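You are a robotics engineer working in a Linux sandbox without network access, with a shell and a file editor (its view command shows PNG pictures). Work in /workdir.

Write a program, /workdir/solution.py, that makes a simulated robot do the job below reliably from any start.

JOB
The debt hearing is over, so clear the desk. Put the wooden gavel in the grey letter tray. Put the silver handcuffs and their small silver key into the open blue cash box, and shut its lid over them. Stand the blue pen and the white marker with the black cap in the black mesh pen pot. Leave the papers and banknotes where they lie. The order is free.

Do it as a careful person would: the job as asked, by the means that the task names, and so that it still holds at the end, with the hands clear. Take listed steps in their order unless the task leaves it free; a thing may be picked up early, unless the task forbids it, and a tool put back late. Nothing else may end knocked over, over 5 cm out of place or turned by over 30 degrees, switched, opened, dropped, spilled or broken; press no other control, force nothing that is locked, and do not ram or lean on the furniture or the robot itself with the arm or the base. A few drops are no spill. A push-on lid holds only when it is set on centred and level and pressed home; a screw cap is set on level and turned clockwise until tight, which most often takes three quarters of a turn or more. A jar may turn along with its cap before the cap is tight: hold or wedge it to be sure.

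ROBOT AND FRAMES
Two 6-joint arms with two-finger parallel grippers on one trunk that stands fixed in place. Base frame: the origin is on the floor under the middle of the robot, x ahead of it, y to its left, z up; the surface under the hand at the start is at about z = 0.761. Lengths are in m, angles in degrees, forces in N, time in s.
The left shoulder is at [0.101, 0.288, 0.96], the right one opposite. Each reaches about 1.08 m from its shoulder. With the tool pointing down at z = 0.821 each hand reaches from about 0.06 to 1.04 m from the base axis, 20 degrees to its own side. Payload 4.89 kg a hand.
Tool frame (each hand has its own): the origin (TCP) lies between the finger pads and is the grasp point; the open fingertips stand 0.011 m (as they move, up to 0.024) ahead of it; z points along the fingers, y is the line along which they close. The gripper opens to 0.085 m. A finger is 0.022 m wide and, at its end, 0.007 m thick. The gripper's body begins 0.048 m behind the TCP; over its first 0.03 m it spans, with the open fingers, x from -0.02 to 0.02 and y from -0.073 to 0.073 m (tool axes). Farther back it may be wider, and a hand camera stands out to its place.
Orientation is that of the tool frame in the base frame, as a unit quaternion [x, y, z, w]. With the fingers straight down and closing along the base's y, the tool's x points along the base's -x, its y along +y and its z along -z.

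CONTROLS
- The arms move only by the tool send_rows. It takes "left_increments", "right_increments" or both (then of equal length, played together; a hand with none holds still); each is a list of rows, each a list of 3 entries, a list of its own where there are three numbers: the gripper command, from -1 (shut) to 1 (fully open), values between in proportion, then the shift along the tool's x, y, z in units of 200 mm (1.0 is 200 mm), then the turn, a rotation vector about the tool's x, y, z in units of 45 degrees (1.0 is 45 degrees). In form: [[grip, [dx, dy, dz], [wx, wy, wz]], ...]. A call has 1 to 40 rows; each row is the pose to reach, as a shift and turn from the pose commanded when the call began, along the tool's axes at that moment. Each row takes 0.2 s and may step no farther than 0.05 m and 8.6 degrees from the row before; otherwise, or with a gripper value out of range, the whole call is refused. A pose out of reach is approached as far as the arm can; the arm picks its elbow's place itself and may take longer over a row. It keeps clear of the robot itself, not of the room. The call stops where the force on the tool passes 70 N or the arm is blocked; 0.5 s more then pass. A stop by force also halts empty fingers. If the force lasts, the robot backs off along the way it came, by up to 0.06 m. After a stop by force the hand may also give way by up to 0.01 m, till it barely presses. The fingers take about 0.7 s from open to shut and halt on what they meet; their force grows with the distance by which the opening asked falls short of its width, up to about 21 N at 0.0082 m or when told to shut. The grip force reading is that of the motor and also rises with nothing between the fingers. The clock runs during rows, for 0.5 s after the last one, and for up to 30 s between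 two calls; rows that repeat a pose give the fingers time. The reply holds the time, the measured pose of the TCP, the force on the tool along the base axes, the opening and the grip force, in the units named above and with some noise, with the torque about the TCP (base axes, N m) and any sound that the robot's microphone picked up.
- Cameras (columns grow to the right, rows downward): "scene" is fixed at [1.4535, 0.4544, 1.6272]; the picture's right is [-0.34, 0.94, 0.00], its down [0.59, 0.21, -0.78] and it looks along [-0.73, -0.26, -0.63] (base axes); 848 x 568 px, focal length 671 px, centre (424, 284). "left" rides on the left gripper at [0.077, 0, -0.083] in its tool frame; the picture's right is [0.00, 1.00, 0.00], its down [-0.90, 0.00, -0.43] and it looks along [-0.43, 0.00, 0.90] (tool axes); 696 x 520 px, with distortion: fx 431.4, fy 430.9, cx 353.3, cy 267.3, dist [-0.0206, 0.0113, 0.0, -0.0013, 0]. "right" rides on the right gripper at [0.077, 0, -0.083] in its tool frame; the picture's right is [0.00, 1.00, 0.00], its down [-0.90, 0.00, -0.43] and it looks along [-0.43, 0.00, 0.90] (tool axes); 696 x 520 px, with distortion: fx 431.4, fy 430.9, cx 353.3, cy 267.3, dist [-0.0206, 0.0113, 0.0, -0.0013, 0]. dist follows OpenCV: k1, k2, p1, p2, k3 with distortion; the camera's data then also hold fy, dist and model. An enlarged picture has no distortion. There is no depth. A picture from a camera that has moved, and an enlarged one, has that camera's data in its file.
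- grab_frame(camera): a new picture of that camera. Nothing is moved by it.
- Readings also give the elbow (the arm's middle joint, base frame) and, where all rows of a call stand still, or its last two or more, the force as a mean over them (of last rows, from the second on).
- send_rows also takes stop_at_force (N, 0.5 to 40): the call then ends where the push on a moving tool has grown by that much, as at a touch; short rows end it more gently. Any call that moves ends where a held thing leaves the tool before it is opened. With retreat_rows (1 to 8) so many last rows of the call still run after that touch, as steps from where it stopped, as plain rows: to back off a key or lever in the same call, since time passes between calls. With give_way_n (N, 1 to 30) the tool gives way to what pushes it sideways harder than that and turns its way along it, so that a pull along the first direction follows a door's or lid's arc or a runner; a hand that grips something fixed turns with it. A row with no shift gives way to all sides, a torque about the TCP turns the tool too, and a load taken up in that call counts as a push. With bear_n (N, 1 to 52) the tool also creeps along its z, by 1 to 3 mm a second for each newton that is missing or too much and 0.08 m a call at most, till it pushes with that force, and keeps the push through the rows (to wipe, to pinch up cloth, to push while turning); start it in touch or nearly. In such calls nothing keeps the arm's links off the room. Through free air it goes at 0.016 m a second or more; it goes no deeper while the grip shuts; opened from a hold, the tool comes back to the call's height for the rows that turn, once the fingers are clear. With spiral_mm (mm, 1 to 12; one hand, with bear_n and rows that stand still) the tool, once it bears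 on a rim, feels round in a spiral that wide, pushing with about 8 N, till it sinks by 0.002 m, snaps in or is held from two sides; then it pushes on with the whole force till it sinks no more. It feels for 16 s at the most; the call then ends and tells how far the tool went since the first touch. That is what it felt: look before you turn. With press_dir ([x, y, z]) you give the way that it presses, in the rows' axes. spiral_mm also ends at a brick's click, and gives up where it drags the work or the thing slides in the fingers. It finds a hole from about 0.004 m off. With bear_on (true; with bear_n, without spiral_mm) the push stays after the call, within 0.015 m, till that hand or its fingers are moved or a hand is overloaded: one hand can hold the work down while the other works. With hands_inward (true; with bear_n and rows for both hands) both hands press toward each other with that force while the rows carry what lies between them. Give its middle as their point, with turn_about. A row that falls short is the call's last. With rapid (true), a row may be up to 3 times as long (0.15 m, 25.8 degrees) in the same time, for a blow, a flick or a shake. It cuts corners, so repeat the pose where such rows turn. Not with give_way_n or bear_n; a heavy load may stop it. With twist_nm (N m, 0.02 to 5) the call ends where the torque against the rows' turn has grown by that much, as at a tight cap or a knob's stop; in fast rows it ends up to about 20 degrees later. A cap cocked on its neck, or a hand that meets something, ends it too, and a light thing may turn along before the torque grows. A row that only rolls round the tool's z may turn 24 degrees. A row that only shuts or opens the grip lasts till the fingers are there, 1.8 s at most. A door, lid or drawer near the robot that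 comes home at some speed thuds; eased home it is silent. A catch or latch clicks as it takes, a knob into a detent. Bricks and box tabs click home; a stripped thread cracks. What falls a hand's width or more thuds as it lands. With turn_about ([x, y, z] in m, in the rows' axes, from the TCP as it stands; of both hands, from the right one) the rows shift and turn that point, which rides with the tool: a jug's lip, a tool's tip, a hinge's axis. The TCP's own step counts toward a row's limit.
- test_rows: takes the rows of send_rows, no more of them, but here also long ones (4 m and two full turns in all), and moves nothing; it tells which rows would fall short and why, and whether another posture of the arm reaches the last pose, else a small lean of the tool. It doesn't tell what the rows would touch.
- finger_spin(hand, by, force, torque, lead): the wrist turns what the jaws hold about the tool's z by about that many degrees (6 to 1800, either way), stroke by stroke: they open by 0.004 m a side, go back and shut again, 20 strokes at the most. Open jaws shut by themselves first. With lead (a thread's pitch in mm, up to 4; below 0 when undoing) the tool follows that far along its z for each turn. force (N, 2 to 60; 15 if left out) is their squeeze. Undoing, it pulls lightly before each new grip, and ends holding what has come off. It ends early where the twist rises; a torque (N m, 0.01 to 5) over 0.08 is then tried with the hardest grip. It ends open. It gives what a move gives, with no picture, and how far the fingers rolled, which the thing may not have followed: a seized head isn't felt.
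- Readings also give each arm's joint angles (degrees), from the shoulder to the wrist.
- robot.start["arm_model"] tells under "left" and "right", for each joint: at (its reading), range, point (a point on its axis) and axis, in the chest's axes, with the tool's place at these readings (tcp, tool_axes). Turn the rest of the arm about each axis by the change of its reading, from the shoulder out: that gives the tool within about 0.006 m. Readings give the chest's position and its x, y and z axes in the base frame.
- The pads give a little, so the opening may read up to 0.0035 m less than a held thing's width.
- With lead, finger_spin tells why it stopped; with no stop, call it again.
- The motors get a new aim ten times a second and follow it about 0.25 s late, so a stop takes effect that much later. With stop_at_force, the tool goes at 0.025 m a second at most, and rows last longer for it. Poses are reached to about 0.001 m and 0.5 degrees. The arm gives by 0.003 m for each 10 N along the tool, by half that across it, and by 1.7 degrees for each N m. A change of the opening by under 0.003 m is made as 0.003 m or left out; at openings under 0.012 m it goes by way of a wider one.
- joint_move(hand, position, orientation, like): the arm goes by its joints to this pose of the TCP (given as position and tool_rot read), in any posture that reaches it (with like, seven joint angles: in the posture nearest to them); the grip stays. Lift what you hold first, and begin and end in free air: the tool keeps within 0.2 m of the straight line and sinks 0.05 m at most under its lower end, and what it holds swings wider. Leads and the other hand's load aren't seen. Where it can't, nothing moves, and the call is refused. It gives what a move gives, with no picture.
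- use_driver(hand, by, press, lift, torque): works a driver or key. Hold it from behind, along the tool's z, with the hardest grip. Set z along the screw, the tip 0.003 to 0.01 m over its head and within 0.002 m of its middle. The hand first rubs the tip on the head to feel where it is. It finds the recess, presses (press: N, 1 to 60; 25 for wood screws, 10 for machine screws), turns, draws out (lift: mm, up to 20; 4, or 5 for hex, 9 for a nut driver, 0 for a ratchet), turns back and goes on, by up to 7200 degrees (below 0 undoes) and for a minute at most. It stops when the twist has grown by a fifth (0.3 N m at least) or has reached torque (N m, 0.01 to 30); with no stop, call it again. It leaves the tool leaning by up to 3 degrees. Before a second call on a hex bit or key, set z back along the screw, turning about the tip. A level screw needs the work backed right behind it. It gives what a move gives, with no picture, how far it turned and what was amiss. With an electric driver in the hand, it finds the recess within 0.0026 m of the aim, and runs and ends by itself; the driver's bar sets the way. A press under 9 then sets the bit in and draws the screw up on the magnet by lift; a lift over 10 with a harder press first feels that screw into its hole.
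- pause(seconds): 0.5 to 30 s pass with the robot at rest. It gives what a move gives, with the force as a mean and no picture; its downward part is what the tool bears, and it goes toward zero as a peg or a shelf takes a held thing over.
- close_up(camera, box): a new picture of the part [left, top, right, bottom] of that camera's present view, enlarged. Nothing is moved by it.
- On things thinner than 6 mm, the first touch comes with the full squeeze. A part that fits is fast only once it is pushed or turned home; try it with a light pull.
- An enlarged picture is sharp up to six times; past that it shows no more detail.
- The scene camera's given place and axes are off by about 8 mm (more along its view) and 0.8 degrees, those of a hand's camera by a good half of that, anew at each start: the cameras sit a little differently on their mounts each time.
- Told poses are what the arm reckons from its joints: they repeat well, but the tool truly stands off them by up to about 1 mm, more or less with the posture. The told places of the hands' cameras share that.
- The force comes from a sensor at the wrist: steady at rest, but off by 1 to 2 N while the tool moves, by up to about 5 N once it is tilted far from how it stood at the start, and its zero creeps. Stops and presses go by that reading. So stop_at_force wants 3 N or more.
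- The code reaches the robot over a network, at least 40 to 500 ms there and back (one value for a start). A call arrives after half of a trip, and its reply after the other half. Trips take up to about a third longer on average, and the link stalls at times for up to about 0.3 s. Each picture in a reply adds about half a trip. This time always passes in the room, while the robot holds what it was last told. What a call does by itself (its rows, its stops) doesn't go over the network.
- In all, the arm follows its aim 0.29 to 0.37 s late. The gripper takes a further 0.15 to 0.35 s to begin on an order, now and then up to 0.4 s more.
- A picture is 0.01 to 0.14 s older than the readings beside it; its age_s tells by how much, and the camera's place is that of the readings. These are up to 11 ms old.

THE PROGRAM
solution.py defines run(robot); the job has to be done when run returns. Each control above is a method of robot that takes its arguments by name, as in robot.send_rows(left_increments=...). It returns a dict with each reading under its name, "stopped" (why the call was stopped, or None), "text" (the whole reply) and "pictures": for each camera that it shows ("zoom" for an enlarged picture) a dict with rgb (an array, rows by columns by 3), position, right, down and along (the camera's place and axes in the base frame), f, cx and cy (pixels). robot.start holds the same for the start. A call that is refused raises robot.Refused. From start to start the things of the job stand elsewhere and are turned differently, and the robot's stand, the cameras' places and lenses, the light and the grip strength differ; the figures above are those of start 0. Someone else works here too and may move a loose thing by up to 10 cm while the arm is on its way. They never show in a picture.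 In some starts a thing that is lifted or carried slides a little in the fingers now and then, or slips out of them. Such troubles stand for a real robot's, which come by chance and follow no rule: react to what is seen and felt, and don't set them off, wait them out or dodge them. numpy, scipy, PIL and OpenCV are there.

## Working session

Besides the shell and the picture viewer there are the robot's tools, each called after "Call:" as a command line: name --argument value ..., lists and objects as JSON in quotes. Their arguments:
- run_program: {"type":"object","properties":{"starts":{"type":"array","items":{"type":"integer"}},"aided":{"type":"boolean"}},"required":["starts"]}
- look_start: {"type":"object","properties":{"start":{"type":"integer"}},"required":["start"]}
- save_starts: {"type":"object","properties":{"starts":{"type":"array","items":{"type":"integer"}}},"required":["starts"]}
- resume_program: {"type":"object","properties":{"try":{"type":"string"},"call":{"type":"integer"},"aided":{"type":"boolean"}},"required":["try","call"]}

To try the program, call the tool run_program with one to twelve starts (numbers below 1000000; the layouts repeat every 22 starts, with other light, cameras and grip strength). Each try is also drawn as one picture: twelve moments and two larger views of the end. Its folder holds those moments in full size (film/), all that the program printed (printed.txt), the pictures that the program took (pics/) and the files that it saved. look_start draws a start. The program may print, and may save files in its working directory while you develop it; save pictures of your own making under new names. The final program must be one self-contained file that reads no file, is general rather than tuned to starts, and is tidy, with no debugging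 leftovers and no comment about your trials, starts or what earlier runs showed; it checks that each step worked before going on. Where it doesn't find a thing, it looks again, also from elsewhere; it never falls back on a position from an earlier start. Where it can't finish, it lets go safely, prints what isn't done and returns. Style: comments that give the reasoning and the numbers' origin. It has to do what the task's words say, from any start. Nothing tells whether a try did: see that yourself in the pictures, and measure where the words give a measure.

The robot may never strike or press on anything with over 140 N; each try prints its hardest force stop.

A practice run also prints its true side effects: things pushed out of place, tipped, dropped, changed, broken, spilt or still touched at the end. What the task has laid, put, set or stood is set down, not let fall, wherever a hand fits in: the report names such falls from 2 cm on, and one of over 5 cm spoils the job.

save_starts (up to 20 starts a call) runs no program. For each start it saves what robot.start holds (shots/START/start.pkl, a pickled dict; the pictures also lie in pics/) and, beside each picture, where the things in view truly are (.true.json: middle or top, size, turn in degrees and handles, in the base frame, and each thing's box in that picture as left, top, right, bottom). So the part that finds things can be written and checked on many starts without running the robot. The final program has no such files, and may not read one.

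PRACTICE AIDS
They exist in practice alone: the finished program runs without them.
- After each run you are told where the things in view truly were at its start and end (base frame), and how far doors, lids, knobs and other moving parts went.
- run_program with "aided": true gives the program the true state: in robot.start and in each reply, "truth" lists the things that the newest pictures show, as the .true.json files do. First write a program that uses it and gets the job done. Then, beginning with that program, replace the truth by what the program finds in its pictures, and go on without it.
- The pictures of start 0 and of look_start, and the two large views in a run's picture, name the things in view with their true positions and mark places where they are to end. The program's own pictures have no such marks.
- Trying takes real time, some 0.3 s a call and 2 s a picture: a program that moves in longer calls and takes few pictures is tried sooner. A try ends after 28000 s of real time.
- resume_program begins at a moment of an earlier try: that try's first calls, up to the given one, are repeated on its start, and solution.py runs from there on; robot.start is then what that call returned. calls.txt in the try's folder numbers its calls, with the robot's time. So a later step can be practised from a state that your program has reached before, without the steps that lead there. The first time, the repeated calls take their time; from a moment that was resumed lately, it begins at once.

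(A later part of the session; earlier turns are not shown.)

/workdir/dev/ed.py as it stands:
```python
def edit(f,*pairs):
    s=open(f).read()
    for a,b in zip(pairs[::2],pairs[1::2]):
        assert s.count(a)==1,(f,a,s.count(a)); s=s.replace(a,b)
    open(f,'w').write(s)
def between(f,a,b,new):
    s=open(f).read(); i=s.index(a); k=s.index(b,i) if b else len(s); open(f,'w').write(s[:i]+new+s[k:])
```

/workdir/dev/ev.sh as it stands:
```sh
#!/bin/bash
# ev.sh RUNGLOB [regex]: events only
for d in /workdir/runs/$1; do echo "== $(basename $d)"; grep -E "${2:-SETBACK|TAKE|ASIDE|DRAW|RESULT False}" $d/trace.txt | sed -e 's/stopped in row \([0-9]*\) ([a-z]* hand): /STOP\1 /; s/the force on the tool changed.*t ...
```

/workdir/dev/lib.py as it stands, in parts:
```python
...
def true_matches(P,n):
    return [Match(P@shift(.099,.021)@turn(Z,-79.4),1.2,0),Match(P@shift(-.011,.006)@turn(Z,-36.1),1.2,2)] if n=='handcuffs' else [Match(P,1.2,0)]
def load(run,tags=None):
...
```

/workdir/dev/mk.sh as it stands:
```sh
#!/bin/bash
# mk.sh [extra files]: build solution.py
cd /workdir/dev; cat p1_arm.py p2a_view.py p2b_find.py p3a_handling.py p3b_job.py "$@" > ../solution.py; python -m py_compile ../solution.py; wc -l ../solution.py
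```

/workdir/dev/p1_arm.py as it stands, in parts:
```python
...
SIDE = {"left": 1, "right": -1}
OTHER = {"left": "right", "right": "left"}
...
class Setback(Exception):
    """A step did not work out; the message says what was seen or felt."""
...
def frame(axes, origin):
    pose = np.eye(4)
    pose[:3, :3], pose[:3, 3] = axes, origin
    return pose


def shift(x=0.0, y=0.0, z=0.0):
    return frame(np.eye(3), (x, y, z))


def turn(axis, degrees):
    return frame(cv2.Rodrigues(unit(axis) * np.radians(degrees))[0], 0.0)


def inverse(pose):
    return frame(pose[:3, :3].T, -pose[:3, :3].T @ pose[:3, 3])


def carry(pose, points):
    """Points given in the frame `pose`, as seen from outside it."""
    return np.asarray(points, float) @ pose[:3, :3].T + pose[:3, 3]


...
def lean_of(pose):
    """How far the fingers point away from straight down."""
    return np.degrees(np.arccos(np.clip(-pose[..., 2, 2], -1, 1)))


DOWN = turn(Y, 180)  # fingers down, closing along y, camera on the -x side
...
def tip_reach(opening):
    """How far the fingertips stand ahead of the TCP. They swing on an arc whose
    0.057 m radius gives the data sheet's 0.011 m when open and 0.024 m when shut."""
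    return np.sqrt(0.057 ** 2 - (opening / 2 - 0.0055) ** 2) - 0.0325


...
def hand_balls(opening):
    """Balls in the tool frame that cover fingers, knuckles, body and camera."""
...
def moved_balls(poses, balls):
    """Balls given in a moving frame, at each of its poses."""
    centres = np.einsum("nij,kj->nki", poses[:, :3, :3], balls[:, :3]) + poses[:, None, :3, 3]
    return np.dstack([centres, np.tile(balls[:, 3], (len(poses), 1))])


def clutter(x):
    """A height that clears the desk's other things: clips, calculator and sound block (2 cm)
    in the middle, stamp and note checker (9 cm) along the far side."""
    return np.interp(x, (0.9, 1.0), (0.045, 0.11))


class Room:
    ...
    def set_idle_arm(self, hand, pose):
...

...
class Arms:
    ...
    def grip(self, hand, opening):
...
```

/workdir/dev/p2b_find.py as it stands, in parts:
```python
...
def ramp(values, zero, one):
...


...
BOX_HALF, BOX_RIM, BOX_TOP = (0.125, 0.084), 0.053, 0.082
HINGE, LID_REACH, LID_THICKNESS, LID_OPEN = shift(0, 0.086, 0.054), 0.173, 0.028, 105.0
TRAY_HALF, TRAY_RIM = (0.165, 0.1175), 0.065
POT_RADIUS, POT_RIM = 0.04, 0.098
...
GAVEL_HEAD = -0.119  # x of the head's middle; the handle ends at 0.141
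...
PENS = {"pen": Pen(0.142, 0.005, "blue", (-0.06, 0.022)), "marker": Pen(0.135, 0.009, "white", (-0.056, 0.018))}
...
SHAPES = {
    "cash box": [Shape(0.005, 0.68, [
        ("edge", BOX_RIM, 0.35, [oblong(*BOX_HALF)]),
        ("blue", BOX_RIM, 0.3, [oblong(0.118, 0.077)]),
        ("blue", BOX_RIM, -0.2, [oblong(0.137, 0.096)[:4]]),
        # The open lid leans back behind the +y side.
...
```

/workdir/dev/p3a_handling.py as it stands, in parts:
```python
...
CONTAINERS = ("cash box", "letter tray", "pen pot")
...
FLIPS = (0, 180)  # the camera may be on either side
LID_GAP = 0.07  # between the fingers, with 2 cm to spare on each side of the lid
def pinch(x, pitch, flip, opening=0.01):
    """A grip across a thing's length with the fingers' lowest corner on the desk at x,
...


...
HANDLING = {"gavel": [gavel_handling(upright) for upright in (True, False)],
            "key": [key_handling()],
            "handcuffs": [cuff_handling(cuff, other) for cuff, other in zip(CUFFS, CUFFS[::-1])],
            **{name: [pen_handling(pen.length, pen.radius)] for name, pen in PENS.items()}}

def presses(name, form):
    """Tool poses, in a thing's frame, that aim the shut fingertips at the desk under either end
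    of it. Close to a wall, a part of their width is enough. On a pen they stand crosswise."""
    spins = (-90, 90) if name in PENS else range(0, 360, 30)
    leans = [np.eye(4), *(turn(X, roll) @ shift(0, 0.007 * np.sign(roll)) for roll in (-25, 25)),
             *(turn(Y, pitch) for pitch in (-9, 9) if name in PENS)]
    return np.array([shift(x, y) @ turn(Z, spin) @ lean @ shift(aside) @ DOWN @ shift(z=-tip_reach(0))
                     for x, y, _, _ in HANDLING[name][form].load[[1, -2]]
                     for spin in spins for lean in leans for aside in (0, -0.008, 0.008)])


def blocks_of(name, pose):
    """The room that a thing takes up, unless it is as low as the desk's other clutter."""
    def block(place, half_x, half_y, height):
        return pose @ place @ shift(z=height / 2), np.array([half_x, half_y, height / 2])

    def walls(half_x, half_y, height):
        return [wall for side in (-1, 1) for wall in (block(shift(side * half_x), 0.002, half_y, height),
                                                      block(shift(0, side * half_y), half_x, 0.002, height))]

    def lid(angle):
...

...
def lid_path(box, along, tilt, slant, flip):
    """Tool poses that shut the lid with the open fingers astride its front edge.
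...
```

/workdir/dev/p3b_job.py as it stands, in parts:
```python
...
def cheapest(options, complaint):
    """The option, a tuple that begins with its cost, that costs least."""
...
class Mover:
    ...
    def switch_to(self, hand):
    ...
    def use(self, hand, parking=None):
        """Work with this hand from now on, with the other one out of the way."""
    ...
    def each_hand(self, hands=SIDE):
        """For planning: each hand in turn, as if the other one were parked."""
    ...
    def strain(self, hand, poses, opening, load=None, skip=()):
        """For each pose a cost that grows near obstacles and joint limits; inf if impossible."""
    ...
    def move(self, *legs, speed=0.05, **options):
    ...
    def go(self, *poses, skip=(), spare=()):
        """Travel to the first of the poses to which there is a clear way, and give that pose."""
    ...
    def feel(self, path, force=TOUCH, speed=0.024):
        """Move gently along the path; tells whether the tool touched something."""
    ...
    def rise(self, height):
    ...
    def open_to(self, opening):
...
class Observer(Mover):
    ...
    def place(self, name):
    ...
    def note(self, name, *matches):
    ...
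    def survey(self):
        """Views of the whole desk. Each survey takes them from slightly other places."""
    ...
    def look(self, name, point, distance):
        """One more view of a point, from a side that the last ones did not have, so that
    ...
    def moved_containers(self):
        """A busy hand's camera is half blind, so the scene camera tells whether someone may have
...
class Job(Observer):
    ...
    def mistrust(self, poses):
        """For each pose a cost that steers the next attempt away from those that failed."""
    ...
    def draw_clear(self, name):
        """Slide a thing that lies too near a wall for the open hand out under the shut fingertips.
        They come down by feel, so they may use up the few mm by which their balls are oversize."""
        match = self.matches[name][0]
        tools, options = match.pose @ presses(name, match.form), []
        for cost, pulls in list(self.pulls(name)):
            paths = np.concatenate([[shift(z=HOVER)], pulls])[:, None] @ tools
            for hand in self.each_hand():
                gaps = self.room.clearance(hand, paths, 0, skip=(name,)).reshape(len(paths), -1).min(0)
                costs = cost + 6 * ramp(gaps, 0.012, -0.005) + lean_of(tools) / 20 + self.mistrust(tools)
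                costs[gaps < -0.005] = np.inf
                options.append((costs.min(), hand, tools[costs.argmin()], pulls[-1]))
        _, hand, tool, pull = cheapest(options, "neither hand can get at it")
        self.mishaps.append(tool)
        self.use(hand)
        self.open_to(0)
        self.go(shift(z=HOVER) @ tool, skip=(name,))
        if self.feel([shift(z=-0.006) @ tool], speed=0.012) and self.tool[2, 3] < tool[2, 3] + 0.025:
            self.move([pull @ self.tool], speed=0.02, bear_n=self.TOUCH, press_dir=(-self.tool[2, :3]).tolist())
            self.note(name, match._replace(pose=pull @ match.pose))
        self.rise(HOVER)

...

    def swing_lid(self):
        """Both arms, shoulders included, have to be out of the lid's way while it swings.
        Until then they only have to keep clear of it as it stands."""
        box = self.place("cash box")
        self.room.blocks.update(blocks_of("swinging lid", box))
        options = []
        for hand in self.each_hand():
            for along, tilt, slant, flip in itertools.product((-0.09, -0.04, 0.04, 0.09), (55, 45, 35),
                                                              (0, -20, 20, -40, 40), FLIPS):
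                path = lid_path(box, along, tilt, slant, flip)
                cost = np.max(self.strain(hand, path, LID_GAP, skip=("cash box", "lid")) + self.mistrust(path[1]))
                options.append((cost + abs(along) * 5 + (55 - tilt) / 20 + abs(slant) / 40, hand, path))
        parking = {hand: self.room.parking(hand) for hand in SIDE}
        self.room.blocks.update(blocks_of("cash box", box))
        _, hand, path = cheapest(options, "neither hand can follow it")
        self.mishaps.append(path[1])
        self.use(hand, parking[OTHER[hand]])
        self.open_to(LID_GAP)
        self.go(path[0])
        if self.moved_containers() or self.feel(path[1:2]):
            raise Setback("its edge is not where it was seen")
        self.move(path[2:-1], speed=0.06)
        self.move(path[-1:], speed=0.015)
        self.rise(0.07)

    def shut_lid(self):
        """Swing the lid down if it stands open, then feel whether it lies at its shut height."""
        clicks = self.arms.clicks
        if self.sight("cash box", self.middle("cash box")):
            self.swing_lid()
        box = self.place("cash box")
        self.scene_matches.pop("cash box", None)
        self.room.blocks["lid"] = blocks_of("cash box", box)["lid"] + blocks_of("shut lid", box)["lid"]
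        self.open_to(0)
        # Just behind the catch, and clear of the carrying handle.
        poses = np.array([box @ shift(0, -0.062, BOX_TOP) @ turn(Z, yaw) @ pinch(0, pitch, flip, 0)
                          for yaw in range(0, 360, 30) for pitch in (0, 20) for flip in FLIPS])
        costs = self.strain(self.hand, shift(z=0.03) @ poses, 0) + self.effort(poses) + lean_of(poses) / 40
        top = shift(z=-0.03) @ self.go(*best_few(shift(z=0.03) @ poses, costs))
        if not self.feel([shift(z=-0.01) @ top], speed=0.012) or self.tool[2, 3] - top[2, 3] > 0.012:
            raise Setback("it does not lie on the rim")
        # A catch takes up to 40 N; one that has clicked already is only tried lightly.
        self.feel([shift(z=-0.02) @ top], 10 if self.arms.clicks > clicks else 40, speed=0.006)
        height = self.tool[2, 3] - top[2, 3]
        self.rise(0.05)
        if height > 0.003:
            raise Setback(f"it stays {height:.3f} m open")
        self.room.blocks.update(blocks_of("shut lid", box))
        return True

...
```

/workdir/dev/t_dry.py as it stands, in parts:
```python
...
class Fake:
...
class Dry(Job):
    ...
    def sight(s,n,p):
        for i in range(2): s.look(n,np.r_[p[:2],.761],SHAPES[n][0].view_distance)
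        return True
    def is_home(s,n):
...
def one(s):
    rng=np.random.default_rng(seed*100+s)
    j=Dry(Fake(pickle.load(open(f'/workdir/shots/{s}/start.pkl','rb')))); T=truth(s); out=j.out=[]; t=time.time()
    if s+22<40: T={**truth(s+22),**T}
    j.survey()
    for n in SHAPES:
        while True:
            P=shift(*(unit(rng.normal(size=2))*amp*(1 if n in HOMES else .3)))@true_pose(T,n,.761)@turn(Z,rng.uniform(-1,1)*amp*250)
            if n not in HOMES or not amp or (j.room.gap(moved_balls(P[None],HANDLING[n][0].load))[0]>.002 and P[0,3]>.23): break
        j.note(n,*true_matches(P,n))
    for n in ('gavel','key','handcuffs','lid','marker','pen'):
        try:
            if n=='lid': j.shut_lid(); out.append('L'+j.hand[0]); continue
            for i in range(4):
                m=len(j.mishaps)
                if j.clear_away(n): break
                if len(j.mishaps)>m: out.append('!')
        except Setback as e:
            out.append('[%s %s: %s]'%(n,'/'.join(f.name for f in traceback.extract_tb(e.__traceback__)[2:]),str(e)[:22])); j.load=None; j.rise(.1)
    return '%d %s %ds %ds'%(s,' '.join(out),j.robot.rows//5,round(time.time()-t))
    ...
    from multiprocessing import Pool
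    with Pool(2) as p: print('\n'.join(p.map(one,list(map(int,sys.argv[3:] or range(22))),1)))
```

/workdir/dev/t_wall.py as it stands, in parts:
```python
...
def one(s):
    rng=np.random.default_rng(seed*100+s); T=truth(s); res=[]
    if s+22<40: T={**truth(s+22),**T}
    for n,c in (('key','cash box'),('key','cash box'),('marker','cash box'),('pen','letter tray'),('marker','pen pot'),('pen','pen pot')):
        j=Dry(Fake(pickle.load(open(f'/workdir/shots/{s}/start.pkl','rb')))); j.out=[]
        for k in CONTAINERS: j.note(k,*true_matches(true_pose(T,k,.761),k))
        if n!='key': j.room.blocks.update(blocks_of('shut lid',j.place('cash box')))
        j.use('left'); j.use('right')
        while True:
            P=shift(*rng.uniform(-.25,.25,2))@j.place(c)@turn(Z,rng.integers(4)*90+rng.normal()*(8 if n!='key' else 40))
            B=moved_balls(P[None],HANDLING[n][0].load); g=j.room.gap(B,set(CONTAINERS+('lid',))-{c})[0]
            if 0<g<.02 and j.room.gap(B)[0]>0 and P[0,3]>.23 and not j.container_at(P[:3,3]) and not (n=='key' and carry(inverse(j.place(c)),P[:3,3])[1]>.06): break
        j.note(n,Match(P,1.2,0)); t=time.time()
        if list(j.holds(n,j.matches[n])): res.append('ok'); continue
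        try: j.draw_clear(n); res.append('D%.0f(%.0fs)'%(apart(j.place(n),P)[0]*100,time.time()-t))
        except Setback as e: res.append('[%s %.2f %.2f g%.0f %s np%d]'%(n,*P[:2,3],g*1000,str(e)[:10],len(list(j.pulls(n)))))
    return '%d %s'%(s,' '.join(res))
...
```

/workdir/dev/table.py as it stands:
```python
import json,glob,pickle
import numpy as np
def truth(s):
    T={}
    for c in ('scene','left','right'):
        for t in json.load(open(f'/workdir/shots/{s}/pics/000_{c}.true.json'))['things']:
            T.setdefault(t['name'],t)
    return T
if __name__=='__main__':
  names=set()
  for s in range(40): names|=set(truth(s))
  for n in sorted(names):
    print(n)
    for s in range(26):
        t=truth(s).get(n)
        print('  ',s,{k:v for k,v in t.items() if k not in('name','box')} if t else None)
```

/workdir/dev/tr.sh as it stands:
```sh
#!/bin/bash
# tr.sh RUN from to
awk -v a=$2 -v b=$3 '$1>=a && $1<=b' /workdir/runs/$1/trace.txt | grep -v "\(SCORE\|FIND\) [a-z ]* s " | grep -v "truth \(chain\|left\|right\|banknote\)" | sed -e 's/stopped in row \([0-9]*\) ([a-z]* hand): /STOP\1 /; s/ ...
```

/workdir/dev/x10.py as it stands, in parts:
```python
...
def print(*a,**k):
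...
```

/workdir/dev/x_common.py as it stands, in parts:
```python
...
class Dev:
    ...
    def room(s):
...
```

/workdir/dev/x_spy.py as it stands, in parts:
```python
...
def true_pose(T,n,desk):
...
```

```bash
cd /workdir/dev; ./mk.sh >/dev/null; ./ev.sh '022_*' 'SETBACK|DRAW|DROP|RESULT F|truth cash box \[|marker +truth marker|pen +truth pen \[' 110 | grep -v "test drop"
```

```text
== 022_start1022
60 key DROP 10
69 key DRAW
155 marker   truth marker pen [0.725 -0.275 0.817] -169.0 1 
157 marker   truth marker pen [0.555 0.3 0.935] 62.0 0 
158 marker   truth marker pen [0.557 0.302 0.845] 62.0 0 
158 marker DROP 14
159 marker   truth marker pen [0.552 0.294 0.772] 60.0 0 
189 marker   truth marker pen [0.553 0.294 0.817] 61.0 0 
191 marker   truth marker pen [0.454 0.079 0.957] 176.0 69 
192 marker   truth marker pen [0.435 0.019 0.964] -107.0 72 
194 marker   truth marker pen [0.431 0.005 0.838] -107.0 72 
195 marker   truth marker pen [0.43 0.006 0.833] -107.0 72 
196 marker   truth marker pen [0.434 0.013 0.831] -110.0 65 
233 pen   truth pen [0.723 -0.366 0.811] -32.0 1 
235 pen   truth pen [0.533 -0.637 0.924] -165.0 0 
236 pen   truth pen [0.532 -0.635 0.836] -165.0 0 
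236 pen DROP 13
237 pen   truth pen [0.528 -0.632 0.767] -164.0 54 
252 pen DRAW
257 pen   truth pen [0.532 -0.633 0.767] -161.0 54 
273 pen DRAW
278 pen   truth pen [0.595 -0.612 0.767] -165.0 54 
303 pen   truth pen [0.595 -0.613 0.81] -168.0 56 
305 pen   truth pen [0.425 -0.023 0.966] 91.0 79 
307 pen   truth pen [0.414 -0.01 0.839] 91.0 79 
308 pen   truth pen [0.415 -0.01 0.834] 91.0 79 
309 pen   truth pen [0.423 -0.009 0.826] 115.0 71 
== 022_start1029
60 key DROP 13
70 key DRAW
84 key DRAW
105 key SETBACK the fingers stand 0.0000 m apart so they do not hold it properly clear_away/take/take/check_he
184 marker   truth marker pen [0.717 -0.29 0.806] -176.0 1 
186 marker   truth marker pen [0.456 0.332 0.895] -26.0 14 
187 marker   truth marker pen [0.297 0.36 0.873] 28.0 1 
188 marker   truth marker pen [0.296 0.36 0.784] 28.0 1 
188 marker DROP 4
189 marker   truth marker pen [0.3 0.357 0.76] 27.0 18 
203 marker DRAW
203 marker SETBACK neither hand can get at it clear_away/draw_clear/draw_clear/cheapest
216 marker DRAW
216 marker SETBACK neither hand can get at it clear_away/draw_clear/draw_clear/cheapest
230 marker DRAW
230 marker SETBACK neither hand can get at it clear_away/draw_clear/draw_clear/cheapest
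243 marker DRAW
243 marker SETBACK neither hand can get at it clear_away/draw_clear/draw_clear/cheapest
257 marker DRAW
257 marker SETBACK neither hand can get at it clear_away/draw_clear/draw_clear/cheapest
270 marker DRAW
270 marker SETBACK neither hand can get at it clear_away/draw_clear/draw_clear/cheapest
271 marker RESULT False
289 pen   truth pen [0.774 -0.388 0.757] -4.0 0 
290 pen   truth pen [0.739 -0.381 0.757] -4.0 0 
291 pen SETBACK things are no longer where they were seen clear_away/take/take
318 pen   truth pen [0.739 -0.381 0.801] -3.0 1 
320 pen   truth pen [0.548 -0.613 0.901] -149.0 6 
321 pen   truth pen [0.513 -0.639 0.915] -168.0 0 
322 pen   truth pen [0.513 -0.639 0.825] -168.0 0 
322 pen DROP 13
323 pen   truth pen [0.507 -0.635 0.756] -167.0 54 
337 pen DRAW
341 pen   truth pen [0.545 -0.627 0.756] -171.0 54 
355 pen DRAW
359 pen   truth pen [0.55 -0.627 0.756] -170.0 54 
373 pen DRAW
392 pen DRAW
409 pen DRAW
413 pen   truth pen [0.564 -0.626 0.756] -167.0 54 
414 pen RESULT False
== 022_start1031
60 key DROP 11
69 key DRAW
152 marker   truth marker pen [0.736 -0.248 0.811] 9.0 0 
154 marker   truth marker pen [0.301 0.373 0.878] -47.0 0 
155 marker   truth marker pen [0.303 0.374 0.79] -47.0 0 
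155 marker DROP 4
156 marker   truth marker pen [0.303 0.372 0.765] -46.0 0 
173 marker DRAW
173 marker SETBACK neither hand can get at it clear_away/draw_clear/draw_clear/cheapest
187 marker DRAW
187 marker SETBACK neither hand can get at it clear_away/draw_clear/draw_clear/cheapest
201 marker DRAW
201 marker SETBACK neither hand can get at it clear_away/draw_clear/draw_clear/cheapest
214 marker DRAW
214 marker SETBACK neither hand can get at it clear_away/draw_clear/draw_clear/cheapest
228 marker DRAW
228 marker SETBACK neither hand can get at it clear_away/draw_clear/draw_clear/cheapest
241 marker DRAW
241 marker SETBACK neither hand can get at it clear_away/draw_clear/draw_clear/cheapest
242 marker RESULT False
268 pen SETBACK STOP5 the held thing left the tool clear_away/take/take/move
292 pen   truth pen [0.802 -0.296 0.807] 4.0 9 
294 pen   truth pen [0.8 -0.299 0.762] 2.0 72 
294 pen SETBACK STOP4 the held thing left the tool clear_away/put/go/move
321 pen   truth pen [0.801 -0.301 0.807] 4.0 68 
323 pen   truth pen [0.33 0.017 0.962] 83.0 83 
325 pen   truth pen [0.333 0.033 0.833] 83.0 83 
326 pen   truth pen [0.333 0.032 0.828] 83.0 83 
327 pen   truth pen [0.331 0.032 0.819] 83.0 77 
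== 022_start2000
59 key DROP 12
104 lid   truth cash box [0.353 0.321 0.782] -179.0 0 
140 marker   truth marker pen [0.77 -0.219 0.811] 27.0 0 
142 marker   truth marker pen [0.353 0.231 0.928] 5.0 0 
143 marker   truth marker pen [0.352 0.228 0.846] 5.0 0 
143 marker DROP 14
144 marker   truth marker pen [0.365 0.207 0.763] -3.0 54 
165 marker SETBACK the fingers did not come down on the desk beside it clear_away/take/take
198 marker SETBACK the fingers stand 0.0000 m apart so they do not hold it properly clear_away/take/take/check
230 marker SETBACK the fingers stand 0.0000 m apart so they do not hold it properly clear_away/take/take/check
262 marker SETBACK the fingers stand 0.0000 m apart so they do not hold it properly clear_away/take/take/check
296 marker SETBACK the fingers stand 0.0000 m apart so they do not hold it properly clear_away/take/take/check
329 marker SETBACK the fingers stand 0.0000 m apart so they do not hold it properly clear_away/take/take/check
330 marker RESULT False
353 pen   truth pen [0.796 -0.344 0.806] 5.0 0 
355 pen   truth pen [0.287 -0.323 0.924] -85.0 1 
356 pen   truth pen [0.286 -0.323 0.836] -85.0 0 
356 pen DROP 14
357 pen   truth pen [0.288 -0.327 0.76] -84.0 0 
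371 pen DRAW
378 pen   truth pen [0.27 -0.179 0.76] -84.0 0 
402 pen   truth pen [0.27 -0.179 0.805] -82.0 2 
404 pen   truth pen [0.408 0.04 0.959] -1.0 72 
406 pen   truth pen [0.422 0.04 0.834] 0.0 72 
407 pen   truth pen [0.422 0.04 0.827] 1.0 72 
408 pen   truth pen [0.424 0.041 0.818] 2.0 57 
```

```bash
cd /workdir/dev; ./tr.sh 022_start2000 92 114; cat show.py; python show.py 022_start2000 "100<=n<=108 and hand=='scene'" 3 0.55
```

```text
92 key FIND key l 1 (0.411 0.369 y9 s1.47 f0) (0.416 0.379 y-44 s0.87 f0) true [0.411 0.369 0.761] 10.0 0.0s
92 key RESULT True
94 lid l t213 [0.3715 0.2938 1.0953] w 0.0 F [-0.1 0.5 0.9]   
97 lid l t217 [0.5286 0.4681 1.0161] w 0.0 F [-0.9 0.5 -3.1]   
98 lid FIND cash box l 2 (0.347 0.340 y-171 s1.28 f0) (0.294 0.332 y-171 s0.85 f0) true [0.344 0.337 0.782] -172.0 0.2s
98 lid INBOX ('handcuffs' [-0.449 0.314 0.003]) ('right cuf' [-0.449 0.407 0.003]) ('handcuff ' [-0.068 -0.019 0.004])
99 lid l t222 [0.5286 0.4681 1.0161] w 0.0704 F [-1.1 0.4 -3.0]   
101 lid l t226 [0.4939 0.2071 1.0075] w 0.0704 F [-1.2 0.7 -1.2]   
103 lid l t230 [0.4598 0.2127 0.9693] w 0.0704 F [-1.0 0.8 -1.5] 4.0  
104 lid l t238 [0.4296 0.4125 0.859] w 0.0704 F [-1.5 1.2 -2.9]   click
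104 lid   truth cash box [0.353 0.321 0.782] -179.0 0 
104 lid   truth handcuff key [0.427 0.327 0.761] 0.0 2 
104 lid   truth cash box lid [0.353 0.324 0.832] None None -0.0
105 lid l t242 [0.4236 0.442 0.8583] w 0.0704 F [-0.2 0.3 -3.0]   
106 lid l t244 [0.4238 0.4423 0.9284] w 0.0704 F [-1.2 1.1 -4.3]   
107 lid l t247 [0.424 0.4424 0.9282] w 0.0 F [-0.6 0.7 -3.3]   
109 lid l t250 [0.3356 0.4005 0.8955] w 0.0 F [0.2 0.8 -1.0]   
110 lid l t254 [0.3353 0.4009 0.8639] w 0.0 F [0.3 0.9 -0.2] 4.0 STOP16 touch 
111 lid l t256 [0.3356 0.4015 0.8636] w 0.0 F [0.1 1.3 1.1] 10 STOP6 touch 
112 lid l t258 [0.3353 0.4001 0.9131] w 0.0 F [-0.6 0.5 -1.6]   
112 lid RESULT True
114 marker l t262 [0.4818 0.0409 0.9515] w 0.0 F [0.1 1.2 -0.4]   
from lib import *
# show.py RUNGLOB "filter expr on l" cols scale [crop l,t,r,b]
L,z=load(sys.argv[1]); L=[l for i,l in enumerate(L) if eval(sys.argv[2],dict(l,i=i,N=len(L)))]
c=eval(sys.argv[5]) if len(sys.argv)>5 else (0,0,9999,9999)
mont([l['pic']['rgb'][c[1]:c[3],c[0]:c[2],::-1].copy() for l in L],'/workdir/dev/m1.png',int(sys.argv[3]),float(sys.argv[4]),['%d %s %s'%(l['n'],l['hand'][0],l['tag']) for l in L])
```

View /workdir/dev/m1.png

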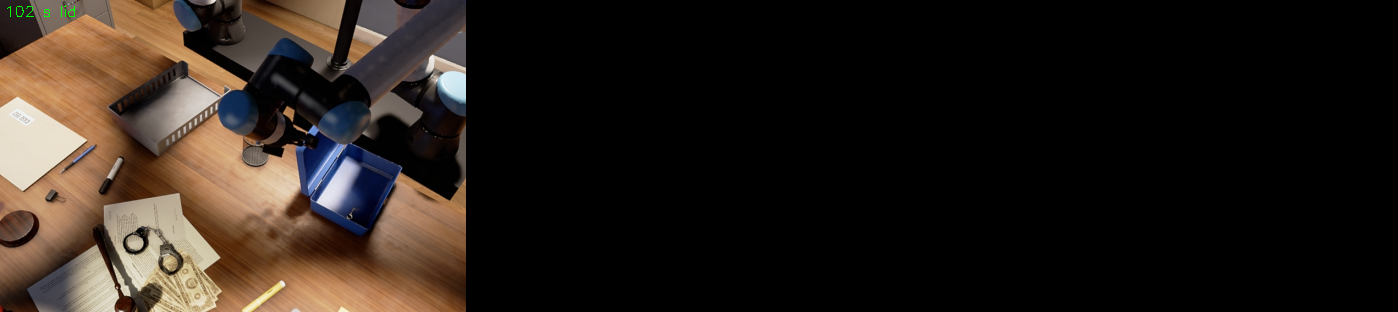

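```bash
cd /workdir/runs; grep -E "truth (cash box|letter tray) \[" 01[6-9]*/trace.txt 020*/trace.txt | cut -c1-120; for d in 01[7-9]*; do echo -n "$(echo $d | cut -c10-):$(grep -E '^[0-9]+ lid .*(click|thud)' $d/trace.txt | grep -c 'thud') "; done; echo; for r in 019_start1010 018_start240; do grep " lid " $r/trace.txt | grep -v FIND | grep -B3 -A3 click | cut -c1-130; done
```

```text
018_start240/trace.txt:174 lid   truth cash box [0.362, 0.345, 0.779] -176.0 0 
45:0 47:0 51:0 52:0 53:0 55:0 56:0 57:0 59:0 60:0 220:0 224:0 230:0 234:0 237:0 238:0 239:0 240:0 241:0 47:0 1010:0 1012:0 1013:0 1014:0 1016:0 1017:0 1018:0 1020:0 1023:0 1025:0 1028:0 1030:0 
238 lid   truth cash box lid [0.344, 0.337, 0.848] None None 5.3
238 lid   truth chain swivel [0.28, 0.364, 0.779] None None 48.7
238 lid   truth chain link [0.298, 0.338, 0.772] None None -40.4
239 lid l t493 [0.4235, 0.44, 0.866] w 0.0704 F [0.6, -0.9, 2.6]   click
239 lid   truth cash box lid [0.344, 0.339, 0.84] None None -0.0
240 lid l t496 [0.423, 0.4393, 0.9364] w 0.0704 F [0.1, -0.2, 1.7]   
241 lid l t498 [0.423, 0.4393, 0.9363] w 0.0 F [0.4, 0.3, 1.9]   
174 lid   truth left cuff bow [0.327, 0.315, 0.763] None None 0.0
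175 lid l t335 [0.3739, 0.4095, 0.8591] w 0.0703 F [-0.1, -0.8, -1.9]   
175 lid   truth cash box lid [0.362, 0.343, 0.841] None None 8.0
176 lid l t338 [0.3698, 0.4384, 0.8589] w 0.0703 F [-0.3, -1.6, -0.2]   click
176 lid   truth cash box lid [0.362, 0.347, 0.829] None None -0.0
177 lid l t340 [0.3697, 0.4382, 0.929] w 0.0703 F [-0.6, -1.2, -0.7]   
178 lid l t343 [0.3697, 0.4382, 0.929] w 0.0 F [-0.6, -1.2, -0.7]   
```

```bash
cd /workdir/dev; cat > t_lid2.py <<'E'
from t_dry import *
for s in range(22):
    j=Dry(Fake(pickle.load(open(f'/workdir/shots/{s}/start.pkl','rb')))); T=truth(s)
    if s+22<40: T={**truth(s+22),**T}
    for k in CONTAINERS: j.note(k,*true_matches(true_pose(T,k,.761),k))
    box=j.place('cash box'); j.room.blocks.update(blocks_of('swinging lid',box)); O=[]
    for hand in j.each_hand():
        for a,t,sl,f in itertools.product((-0.09,-0.04,0.04,0.09),(55,45,35),(0,-20,20,-40,40),FLIPS):
            path=lid_path(box,a,t,sl,f); c=np.max(j.strain(hand,path,LID_GAP,skip=("cash box","lid")))
            if np.isfinite(c):
                # camera against lid
                g=[]
                for ang,p in zip(np.linspace(LID_OPEN,8,25),path[1:]):
                    L=box@HINGE@turn(X,-ang)@shift(0,-LID_REACH/2,LID_THICKNESS/2); B=moved_balls(p[None],hand_balls(LID_GAP)[:5])[0]
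                    g.append((np.linalg.norm(np.maximum(np.abs(carry(inverse(L),B[:,:3]))-(.125,LID_REACH/2,.014),0),axis=1)-B[:,3]).min())
                O.append((round(c+abs(a)*5+(55-t)/20+abs(sl)/40,2),hand[0],a,t,sl,f,round(min(g),3)))
    print(s,len(O),*[tuple(x if isinstance(x,str) else float(x) for x in o) for o in sorted(O)[:1 if s!=20 else 8]])
E
python t_lid2.py
```

```text
0 45 (0.49, 'l', -0.04, 55.0, 0.0, 0.0, 0.033)
1 17 (2.1, 'l', -0.04, 55.0, -40.0, 180.0, 0.021)
2 128 (0.2, 'l', -0.04, 55.0, 0.0, 0.0, 0.033)
3 39 (0.95, 'l', 0.04, 55.0, 0.0, 0.0, 0.033)
4 12 (2.34, 'l', -0.09, 55.0, -40.0, 180.0, 0.022)
5 120 (0.22, 'l', -0.04, 55.0, 0.0, 0.0, 0.033)
6 17 (2.75, 'l', -0.09, 55.0, -20.0, 180.0, 0.032)
7 130 (0.21, 'l', -0.04, 55.0, 0.0, 0.0, 0.033)
8 80 (1.37, 'l', 0.04, 35.0, 0.0, 0.0, 0.027)
9 58 (0.93, 'r', 0.04, 55.0, 0.0, 180.0, 0.033)
10 30 (1.32, 'l', -0.04, 55.0, -20.0, 180.0, 0.032)
11 113 (0.2, 'l', -0.04, 55.0, 0.0, 0.0, 0.033)
12 34 (2.07, 'l', -0.04, 35.0, 0.0, 180.0, 0.027)
13 48 (0.45, 'l', -0.04, 55.0, 0.0, 0.0, 0.033)
14 45 (0.38, 'l', -0.04, 55.0, 0.0, 0.0, 0.033)
15 97 (0.65, 'l', 0.04, 55.0, 0.0, 180.0, 0.033)
16 39 (0.43, 'l', 0.04, 55.0, 0.0, 0.0, 0.033)
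17 42 (0.6, 'l', 0.04, 55.0, 0.0, 180.0, 0.033)
18 36 (0.91, 'l', 0.04, 55.0, -20.0, 180.0, 0.032)
19 44 (1.0, 'l', 0.04, 45.0, 0.0, 0.0, 0.03)
20 1 (5.06, 'l', -0.09, 35.0, -40.0, 180.0, 0.017)
21 48 (0.2, 'l', 0.04, 55.0, 0.0, 180.0, 0.033)
```

```bash
cd /workdir/dev; cat > /tmp/e2.py <<'E'
import sys; sys.path.insert(0,'/workdir/dev')
from ed import *
f='p3a_handling.py'
between(f,'def blocks_of(name, pose):',None,'''def block(pose, half_x, half_y, height):
    return pose @ shift(z=height / 2), np.array([half_x, half_y, height / 2])


def lid_block(box, angle):
    return block(box @ HINGE @ turn(X, -angle) @ shift(0, -LID_REACH / 2), BOX_HALF[0], LID_REACH / 2, LID_THICKNESS)


def blocks_of(name, pose):
    """The room that a thing takes up, unless it is as low as the desk's other clutter."""
    def walls(half_x, half_y, height):
        return [wall for side in (-1, 1) for wall in (block(pose @ shift(side * half_x), 0.002, half_y, height),
                                                      block(pose @ shift(0, side * half_y), half_x, 0.002, height))]

    if name == "cash box":
        return {name: walls(*BOX_HALF, BOX_RIM), "lid": [lid_block(pose, LID_OPEN)]}
    if name == "letter tray":
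        return {name: walls(*TRAY_HALF, TRAY_RIM)}
    if name == "pen pot":
        return {name: [block(pose @ turn(Z, yaw) @ shift(POT_RADIUS - 0.002), 0.002, 0.016, POT_RIM)
                       for yaw in range(0, 360, 45)]}
    if name == "gavel":
        return {name: [block(pose @ shift(GAVEL_HEAD), 0.023, 0.033, 0.07),
                       block(pose @ shift(0.02), 0.12, 0.01, 0.035)]}
    if name in PENS:
        length, radius = PENS[name][:2]
        return {name: [block(pose, length / 2, radius, 2 * radius)]}
    return {}


# along: where on the lid's edge the fingers are. tilt: the hand's lean toward the box's front
# at the end. slant: its lean along the edge, at which the camera must not come down on the lid.
LidGrip = collections.namedtuple("LidGrip", "along tilt slant flip")
LID_GRIPS = [LidGrip(along, tilt, slant, flip)
             for along in (-0.09, -0.04, 0.04, 0.09) for tilt in (55, 45, 35)
             for flip, side in zip(FLIPS, (1, -1)) for slant in side * np.array([-20, 0, 20, 40, 55])]
LID_ANGLES = np.linspace(LID_OPEN, 8, 25)


def lid_path(box, grip):
    """Tool poses, one for each of LID_ANGLES, with the open fingers astride the lid's front edge.

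    First the hand swings with the lid. Past upright the lid sinks onto the lower finger;
    from there the hand keeps its tilt and lets it down until that finger just clears the rim.
    """
    path = []
    for angle in LID_ANGLES:
        edge = carry(box @ HINGE @ turn(X, -angle), (grip.along, -LID_REACH, 0))
        axes = (box @ turn(X, min(90 - angle, grip.tilt)))[:3, :3]
        # The edge's distance from the lower finger, and from that finger's tip.
        play = np.interp(angle, (60, LID_OPEN), (0, (LID_GAP - LID_THICKNESS) / 2))
        depth = np.interp(angle, (10, 60), (0.015, 0.024))
        path.append(frame(axes, edge) @ shift(0, LID_GAP / 2 - play, -depth) @ pinch(0, grip.slant, grip.flip, LID_GAP))
    return path
''')
f='p3b_job.py'
between(f,'    def swing_lid(self):','    def shut_lid(self):','''    def best_swing(self):
        """The hand to shut the lid with, its path, and where the other one waits. An arm's shoulder
        can be in the lid's way, so each pose is checked against the lid as it then stands."""
        box = self.place("cash box")
        stages = self.room.blocks["lid"] = [lid_block(box, angle) for angle in LID_ANGLES]
        parking = {hand: self.room.parking(hand) for hand in SIDE}
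        paths, options = np.array([lid_path(box, grip) for grip in LID_GRIPS]), []
        # A steep finger wedges the box backward, and one far from the middle turns it.
        wedging = [5 * abs(grip.along) + (55 - grip.tilt) / 15 + abs(grip.slant) / 40 for grip in LID_GRIPS]
        for hand in SIDE:
            self.room.set_idle_arm(OTHER[hand], parking[OTHER[hand]])
            strains = []
            for stage, poses in zip(stages[::-1], paths.swapaxes(0, 1)[::-1]):
                self.room.blocks["lid"] = [stage]  # the last one is the lid as it stands
                strains.append(self.strain(hand, poses, LID_GAP, skip=("cash box", "lid")))
            strains.append(self.strain(hand, paths[:, 0] @ shift(z=-0.05), LID_GAP, skip=("lid",)))
            costs = np.max(strains, 0) + wedging + self.mistrust(paths[:, 0])
            options.append((costs.min(), hand, paths[costs.argmin()], parking[OTHER[hand]]))
        self.switch_to(self.hand)
        return cheapest(options, "neither hand can follow it")[1:]

    def swing_lid(self):
        hand, path, parking = self.best_swing()
        self.mishaps.append(path[0])
        self.use(hand, parking)
        self.open_to(LID_GAP)
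        self.go(path[0] @ shift(z=-0.05))
        if self.moved_containers() or self.feel(path[:1]):
            raise Setback("its edge is not where it was seen")
        self.move(path[1:], speed=0.06)
        # As the finger is drawn out, the lid slides down it and comes home gently.
        self.move([shift(*(-0.03 * self.place("cash box")[:3, 1])) @ path[-1]], speed=0.015)
        self.rise(0.07)

''')
edit(f,'''        self.room.blocks["lid"] = blocks_of("cash box", box)["lid"] + blocks_of("shut lid", box)["lid"]
''','''        shut = block(box, *BOX_HALF, BOX_TOP)
        self.room.blocks["lid"] = [lid_block(box, LID_OPEN), shut]  # until it is felt, it may be either
''','''        self.room.blocks.update(blocks_of("shut lid", box))
''','''        self.room.blocks["lid"] = [shut]
''')
edit('t_wall.py',"j.room.blocks.update(blocks_of('shut lid',j.place('cash box')))","j.room.blocks['lid']=[block(j.place('cash box'),*BOX_HALF,BOX_TOP)]")
E
python /tmp/e2.py; cat > t_lid2.py <<'E'
from t_dry import *
for s in range(22):
  out=[]
  for desk in (.75,.772):
    j=Dry(Fake(pickle.load(open(f'/workdir/shots/{s}/start.pkl','rb')))); T=truth(s); j.room.desk=desk
    if s+22<40: T={**truth(s+22),**T}
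    for k in CONTAINERS: j.note(k,*true_matches(true_pose(T,k,desk),k))
    box=j.place('cash box'); h,p,_=j.best_swing()
    g=[g for g in LID_GRIPS if np.allclose(lid_path(box,g),p)][0]; out.append('%s %.2f %d %d %d'%(h[0],*g))
  print(s,' | '.join(dict.fromkeys(out)),end=' ;; ')
E
python t_lid2.py
```

```text
0 l -0.04 55 0 0 ;; 1 l -0.04 55 -40 180 ;; 2 l 0.04 55 0 0 | l -0.04 55 0 0 ;; 3 l 0.04 55 0 0 ;; 4 l -0.04 55 -55 180 ;; 5 l -0.04 55 0 0 ;; 6 l -0.04 55 -20 180 ;; 7 l -0.04 55 0 0 ;; 8 l 0.04 45 0 0 | l 0.04 45 0 180 ;; 9 r 0.04 55 0 180 ;; 10 l -0.04 55 -20 180 ;; 11 l 0.04 55 0 0 | l -0.04 55 0 0 ;; 12 l -0.04 55 -40 180 | l -0.04 35 0 0 ;; 13 l -0.04 55 0 0 ;; 14 l -0.04 55 0 0 ;; 15 l 0.04 55 0 180 ;; 16 l 0.04 55 0 0 ;; 17 l 0.04 55 0 180 ;; 18 l 0.04 55 -20 180 ;; 19 l 0.04 55 0 0 ;; 20 l -0.04 55 -55 180 ;; 21 l 0.04 55 0 180 ;; 
```

```bash
cd /workdir/dev; sed -i 's/np.array(\[-20, 0, 20, 40, 55\])/np.array([-20, 0, 20, 40])/' p3a_handling.py; python t_lid2.py | tr ';' '\n' | grep -E "^ ?(1|4|6|8|12|20) "; ./tr.sh 022_start2000 144 200 | cut -c1-150 | grep -v " w 0.0 F" | head -40;  python show.py 022_start2000 "n in (156,159,162,163,164,190,193,194,195) and hand!='scene'" 3 0.55
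```

```text
 1 l -0.04 55 -40 180 
 4 l -0.09 55 -40 180 
 6 l -0.04 55 -20 180 
 8 l 0.04 45 0 0 | l 0.04 45 0 180 
 12 l -0.04 55 -40 180 | l -0.04 35 0 0 
 20 l -0.09 55 -40 180 
144 marker r t352 [0.3954 0.2324 0.864] w 0.032 F [1.3 -0.6 -0.6]   
144 marker   truth marker pen [0.365 0.207 0.763] -3.0 54 
144 marker SETBACK test drop clear_away/put
145 marker r t354 [0.3951 0.2317 0.9239] w 0.032 F [1.3 -0.7 -0.7]   
147 marker r t358 [0.5618 -0.002 0.9044] w 0.032 F [2.3 -0.1 -0.5]   
152 marker FIND pen pot r 2 (0.429 0.041 y-43 s1.52 f0) (0.429 0.041 y-119 s1.52 f0) true [0.428 0.042 0.804] 35.0 0.1s
158 marker FIND marker r 2 (0.365 0.208 y-1 s1.30 f0) (0.326 0.210 y177 s1.04 f0) true [0.365 0.208 0.763] -3.0 0.2s
158 marker TAKE marker right (0.365 0.208 y-1 s1.30 f0) lean 42 [ 0.05  -0.     0.026] z 0.7822
159 marker r t376 [0.3386 0.1451 0.8832] w 0.032 F [0.1 0.6 0.2]   
161 marker r t380 [0.4127 0.2066 0.8295] w 0.0316 F [-2.9 -2.9 9.2]   
163 marker SCORE marker r 1.26
164 marker r t383 [0.4134 0.2073 0.8276] w 0.0308 F [-13.6 -12.9 35.8]   
165 marker r t384 [0.415 0.2081 0.8269] w 0.032 F [1.0 -1.9 3.4] 4.0 STOP2 touch 
165 marker SETBACK the fingers did not come down on the desk beside it clear_away/take/take
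166 marker r t386 [0.4148 0.2081 0.887] w 0.032 F [1.5 -0.3 -0.9]   
168 marker r t389 [0.4808 0.0417 0.9526] w 0.032 F [0.6 -0.1 0.0]   
173 marker FIND pen pot r 2 (0.429 0.041 y49 s1.53 f0) (0.430 0.041 y25 s1.52 f0) true [0.428 0.042 0.804] 35.0 0.1s
176 marker STANDING marker (0.440 0.019 y-118 s-0.01 f0) [0.365 0.208 0.763]
179 marker STANDING marker (0.419 0.034 y-134 s-0.01 f0) [0.365 0.208 0.763]
182 marker STANDING marker (0.414 0.026 y-88 s-0.30 f0) [0.365 0.208 0.763]
188 marker FIND marker r 2 (0.364 0.208 y-1 s1.27 f0) (0.326 0.210 y177 s1.05 f0) true [0.365 0.208 0.763] -3.0 0.2s
188 marker TAKE marker right (0.364 0.208 y-1 s1.27 f0) lean 42 [ 0.05  -0.     0.026] z 0.7822
189 marker r t424 [0.313 0.1285 0.8754] w 0.032 F [-0.2 0.9 0.3]   
191 marker r t428 [0.4134 0.2068 0.8292] w 0.032 F [0.5 -1.7 6.5]   
193 marker r t430 [0.4139 0.207 0.8279] w 0.0316 F [-7.4 -7.2 32.7]   
194 marker r t432 [0.4149 0.2081 0.8269] w 0.032 F [1.1 -0.7 1.1] 4.0 STOP2 touch 
195 marker r t433 [0.4148 0.2075 0.8285] w 0.032 F [2.1 -0.5 -0.5]   
196 marker r t435 [0.4147 0.2075 0.8286] w 0.0201 F [2.2 -0.5 -0.6]   
197 marker r t437 [0.4147 0.2075 0.8286] w 0.0168 F [2.1 -0.7 -0.7]   
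198 marker SETBACK the fingers stand 0.0000 m apart so they do not hold it properly clear_away/take/take/check_held
```

View /workdir/dev/m1.png

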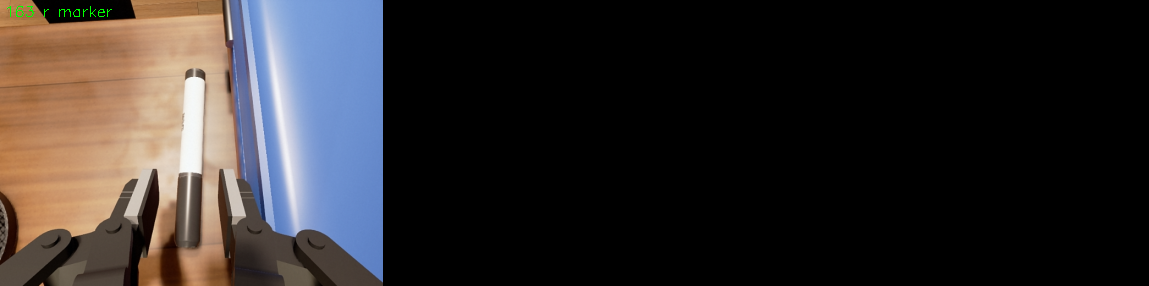

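```bash
cd /workdir/dev; cat > /tmp/e3.py <<'E'
import sys; sys.path.insert(0,'/workdir/dev')
from ed import *
between('p3a_handling.py','def presses(name, form):','def block(','''def presses(name, form):
    """Costs and tool poses, in a thing's frame, that aim the shut fingertips at the desk under
    either end of it. Close to a wall a part of their width has to do. On a pen they stand crosswise."""
    spins = (-90, 90) if name in PENS else range(0, 360, 30)
    leans = [(0, 0), (-25, 0), (25, 0)] + [(0, -9), (0, 9)] * (name in PENS)
    for end, spin, (roll, pitch), aside in itertools.product((1, -2), spins, leans, np.linspace(-0.008, 0.008, 5)):
        edge = shift(*HANDLING[name][form].load[end, :2]) @ turn(Z, spin) @ turn(X, roll) @ turn(Y, pitch)
        yield (abs(roll + pitch) / 20 + abs(aside) / 0.003,
               edge @ shift(aside, 0.007 * np.sign(roll)) @ DOWN @ shift(z=-tip_reach(0)))


''')
edit('p3b_job.py','''        tools, options = match.pose @ presses(name, match.form), []
''','''        awkwardness, tools = map(np.array, zip(*presses(name, match.form)))
        tools, options = match.pose @ tools, []
''','cost + 6 * ramp(gaps, 0.012, -0.005) + lean_of(tools) / 20 + self.mistrust(tools)','cost + awkwardness + 3 * ramp(gaps, 0.012, -0.005) + self.mistrust(tools)')
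edit('t_dry.py','''        for i in range(2): s.look(n,np.r_[p[:2],.761],SHAPES[n][0].view_distance)
''','''        for i in range(s.rng.choice([2,2,3,4])): s.look(n,np.r_[p[:2]+s.rng.normal(size=2)*.01,s.room.desk],SHAPES[n][0].view_distance)
        if n=='cash box': s.note(n,*s.matches[n])
''','''    j.survey()
''','''    j.rng=rng; j.survey(); j.room.desk=rng.uniform(.748,.772)
''',"true_pose(T,n,.761)","true_pose(T,n,j.room.desk)",
"print('\\n'.join(p.map(one,list(map(int,sys.argv[3:] or range(22))),1)))","print('\\n'.join('%s %s '%(amp,seed)+l for l in p.map(one,list(map(int,sys.argv[3:] or range(22))),1)))")
E
python /tmp/e3.py; ./mk.sh; time (for seed in 1 2 3; do python t_dry.py 0.01 $seed; done > dry0.txt); grep -E "\[|!" dry0.txt; wc -l dry0.txt; head -22 dry0.txt | cut -d' ' -f3-
```

```text
1784 ../solution.py
0.01 2 2 gl ! kr hl(f2 p0>12 pull0) Ll mr pr 391s 13s
66 dry0.txt
0 gl kr hl(f2 p0>12 pull0) Ll mr pr 420s 11s
1 gr kl hl(f2 p0>24 pull0) Ll mr pr 418s 13s
2 gl kr hl(f2 p0>12 pull0) Ll mr pr 382s 11s
3 gr kr hl(f2 p0>24 pull0) Ll mr pr 378s 11s
4 gl kl hl(f2 p0>12 pull0) Ll mr pr 392s 12s
5 gl kr hl(f2 p0>12 pull0) Ll mr pr 371s 12s
6 gl kl hl(f2 p0>12 pull0) Ll mr pr 422s 16s
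7 gr kl hl(f2 p0>36 pull0) Ll mr pr 420s 13s
8 gr kr hr(f2 p0>12 pull0) Ll mr pr 399s 11s
9 gr kr hr(f2 p0>12 pull0) Lr mr pr 350s 11s
10 gr kl hl(f2 p0>12 pull0) Ll mr pr 389s 11s
11 gr kr hr(f0 p0>36 pull0) Ll mr pr 434s 10s
12 gr kl hr(f2 p0>24 pull0) Ll mr pr 396s 12s
13 gl kl hl(f2 p0>24 pull0) Ll ml pr 397s 13s
14 gr kr hl(f2 p0>24 pull0) Ll mr pr 369s 14s
15 gr kr hr(f0 p0>24 pull0) Ll mr pr 355s 11s
16 gr kr hr(f2 p0>12 pull0) Ll mr pr 411s 13s
17 gr kl hl(f2 p0>24 pull0) Ll mr pr 396s 14s
18 gr kl hl(f2 p0>24 pull0) Ll mr pr 396s 13s
19 gr kr hl(f0 p0>12 pull0) Ll mr pr 386s 10s
20 gr kr > kl hl(f2 p0>12 pull0) Ll mr pr 422s 18s
21 gl kl hl(f2 p0>24 pull0) Ll mr pr 395s 13s
real	7m0.247s
user	13m35.944s
sys	0m7.943s
```

```bash
cd /workdir/dev; python - <<'E'
from table import truth
import numpy as np
for n in ('cash box','pen pot','handcuff key','gavel'):
    print(n,' '.join('(%.2f %.2f %d)'%(*T[n]['centre'][:2],T[n]['yaw']) for s in range(22) for T in [{**(truth(s+22) if s<18 else {}),**truth(s)}] if n in T))
E
```

```text
cash box (0.45 0.42 22) (0.51 0.51 -86) (0.57 0.36 82) (0.43 0.24 -48) (0.50 0.51 -80) (0.54 0.39 98) (0.37 0.50 -108) (0.56 0.35 85) (0.64 0.16 75) (0.48 0.04 -128) (0.51 0.44 -121) (0.54 0.27 51) (0.57 0.37 -105) (0.51 0.57 45) (0.45 0.42 27) (0.46 0.07 156) (0.40 0.32 16) (0.49 0.44 -151) (0.42 0.23 -167) (0.49 0.27 -51) (0.34 0.34 -172) (0.42 0.51 -158)
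pen pot (0.65 -0.03 -139) (0.51 -0.09 104) (0.34 -0.02 0) (0.34 -0.18 119) (0.48 -0.07 -31) (0.46 0.17 16) (0.53 0.26 128) (0.48 -0.01 160) (0.43 -0.08 36) (0.49 -0.22 7) (0.43 0.00 38) (0.46 -0.18 -87) (0.57 -0.16 -89) (0.62 0.25 22) (0.44 -0.10 66) (0.47 -0.29 168) (0.31 -0.13 151) (0.45 -0.04 147) (0.45 -0.13 -143) (0.33 0.04 -8) (0.43 0.04 35) (0.41 -0.13 -95)
handcuff key (0.38 0.26 111) (0.57 0.01 -61) (0.35 0.24 92) (0.34 -0.08 83) (0.50 0.08 -157) (0.36 0.05 100) (0.38 0.12 89) (0.30 0.04 -108) (0.67 -0.13 137) (0.28 0.01 -162) (0.35 -0.10 -152) (0.61 0.07 146) (0.52 0.10 -28) (0.51 0.03 57) (0.26 0.09 36) (0.63 -0.22 54) (0.41 -0.04 174) (0.26 0.12 -143) (0.49 -0.24 -167) (0.24 0.06 148) (0.54 0.08 -120) (0.52 0.06 124)
gavel (1.00 0.09 -110) (0.99 0.02 -111) (0.96 0.05 -115) (0.97 -0.03 -107) (0.93 -0.02 -116) (0.96 0.01 -108) (0.95 0.05 -112) (0.98 -0.08 -118) (0.99 -0.19 -117) (0.94 -0.16 -116) (0.93 -0.06 -117) (0.94 0.00 -113) (1.00 -0.12 -114) (1.04 0.08 -111) (0.94 -0.08 -117) (0.97 -0.21 -119) (0.93 -0.20 -117) (0.93 -0.06 -116) (0.93 -0.13 -115) (0.94 0.06 -112) (0.95 0.03 -109) (0.97 0.00 -111)
```

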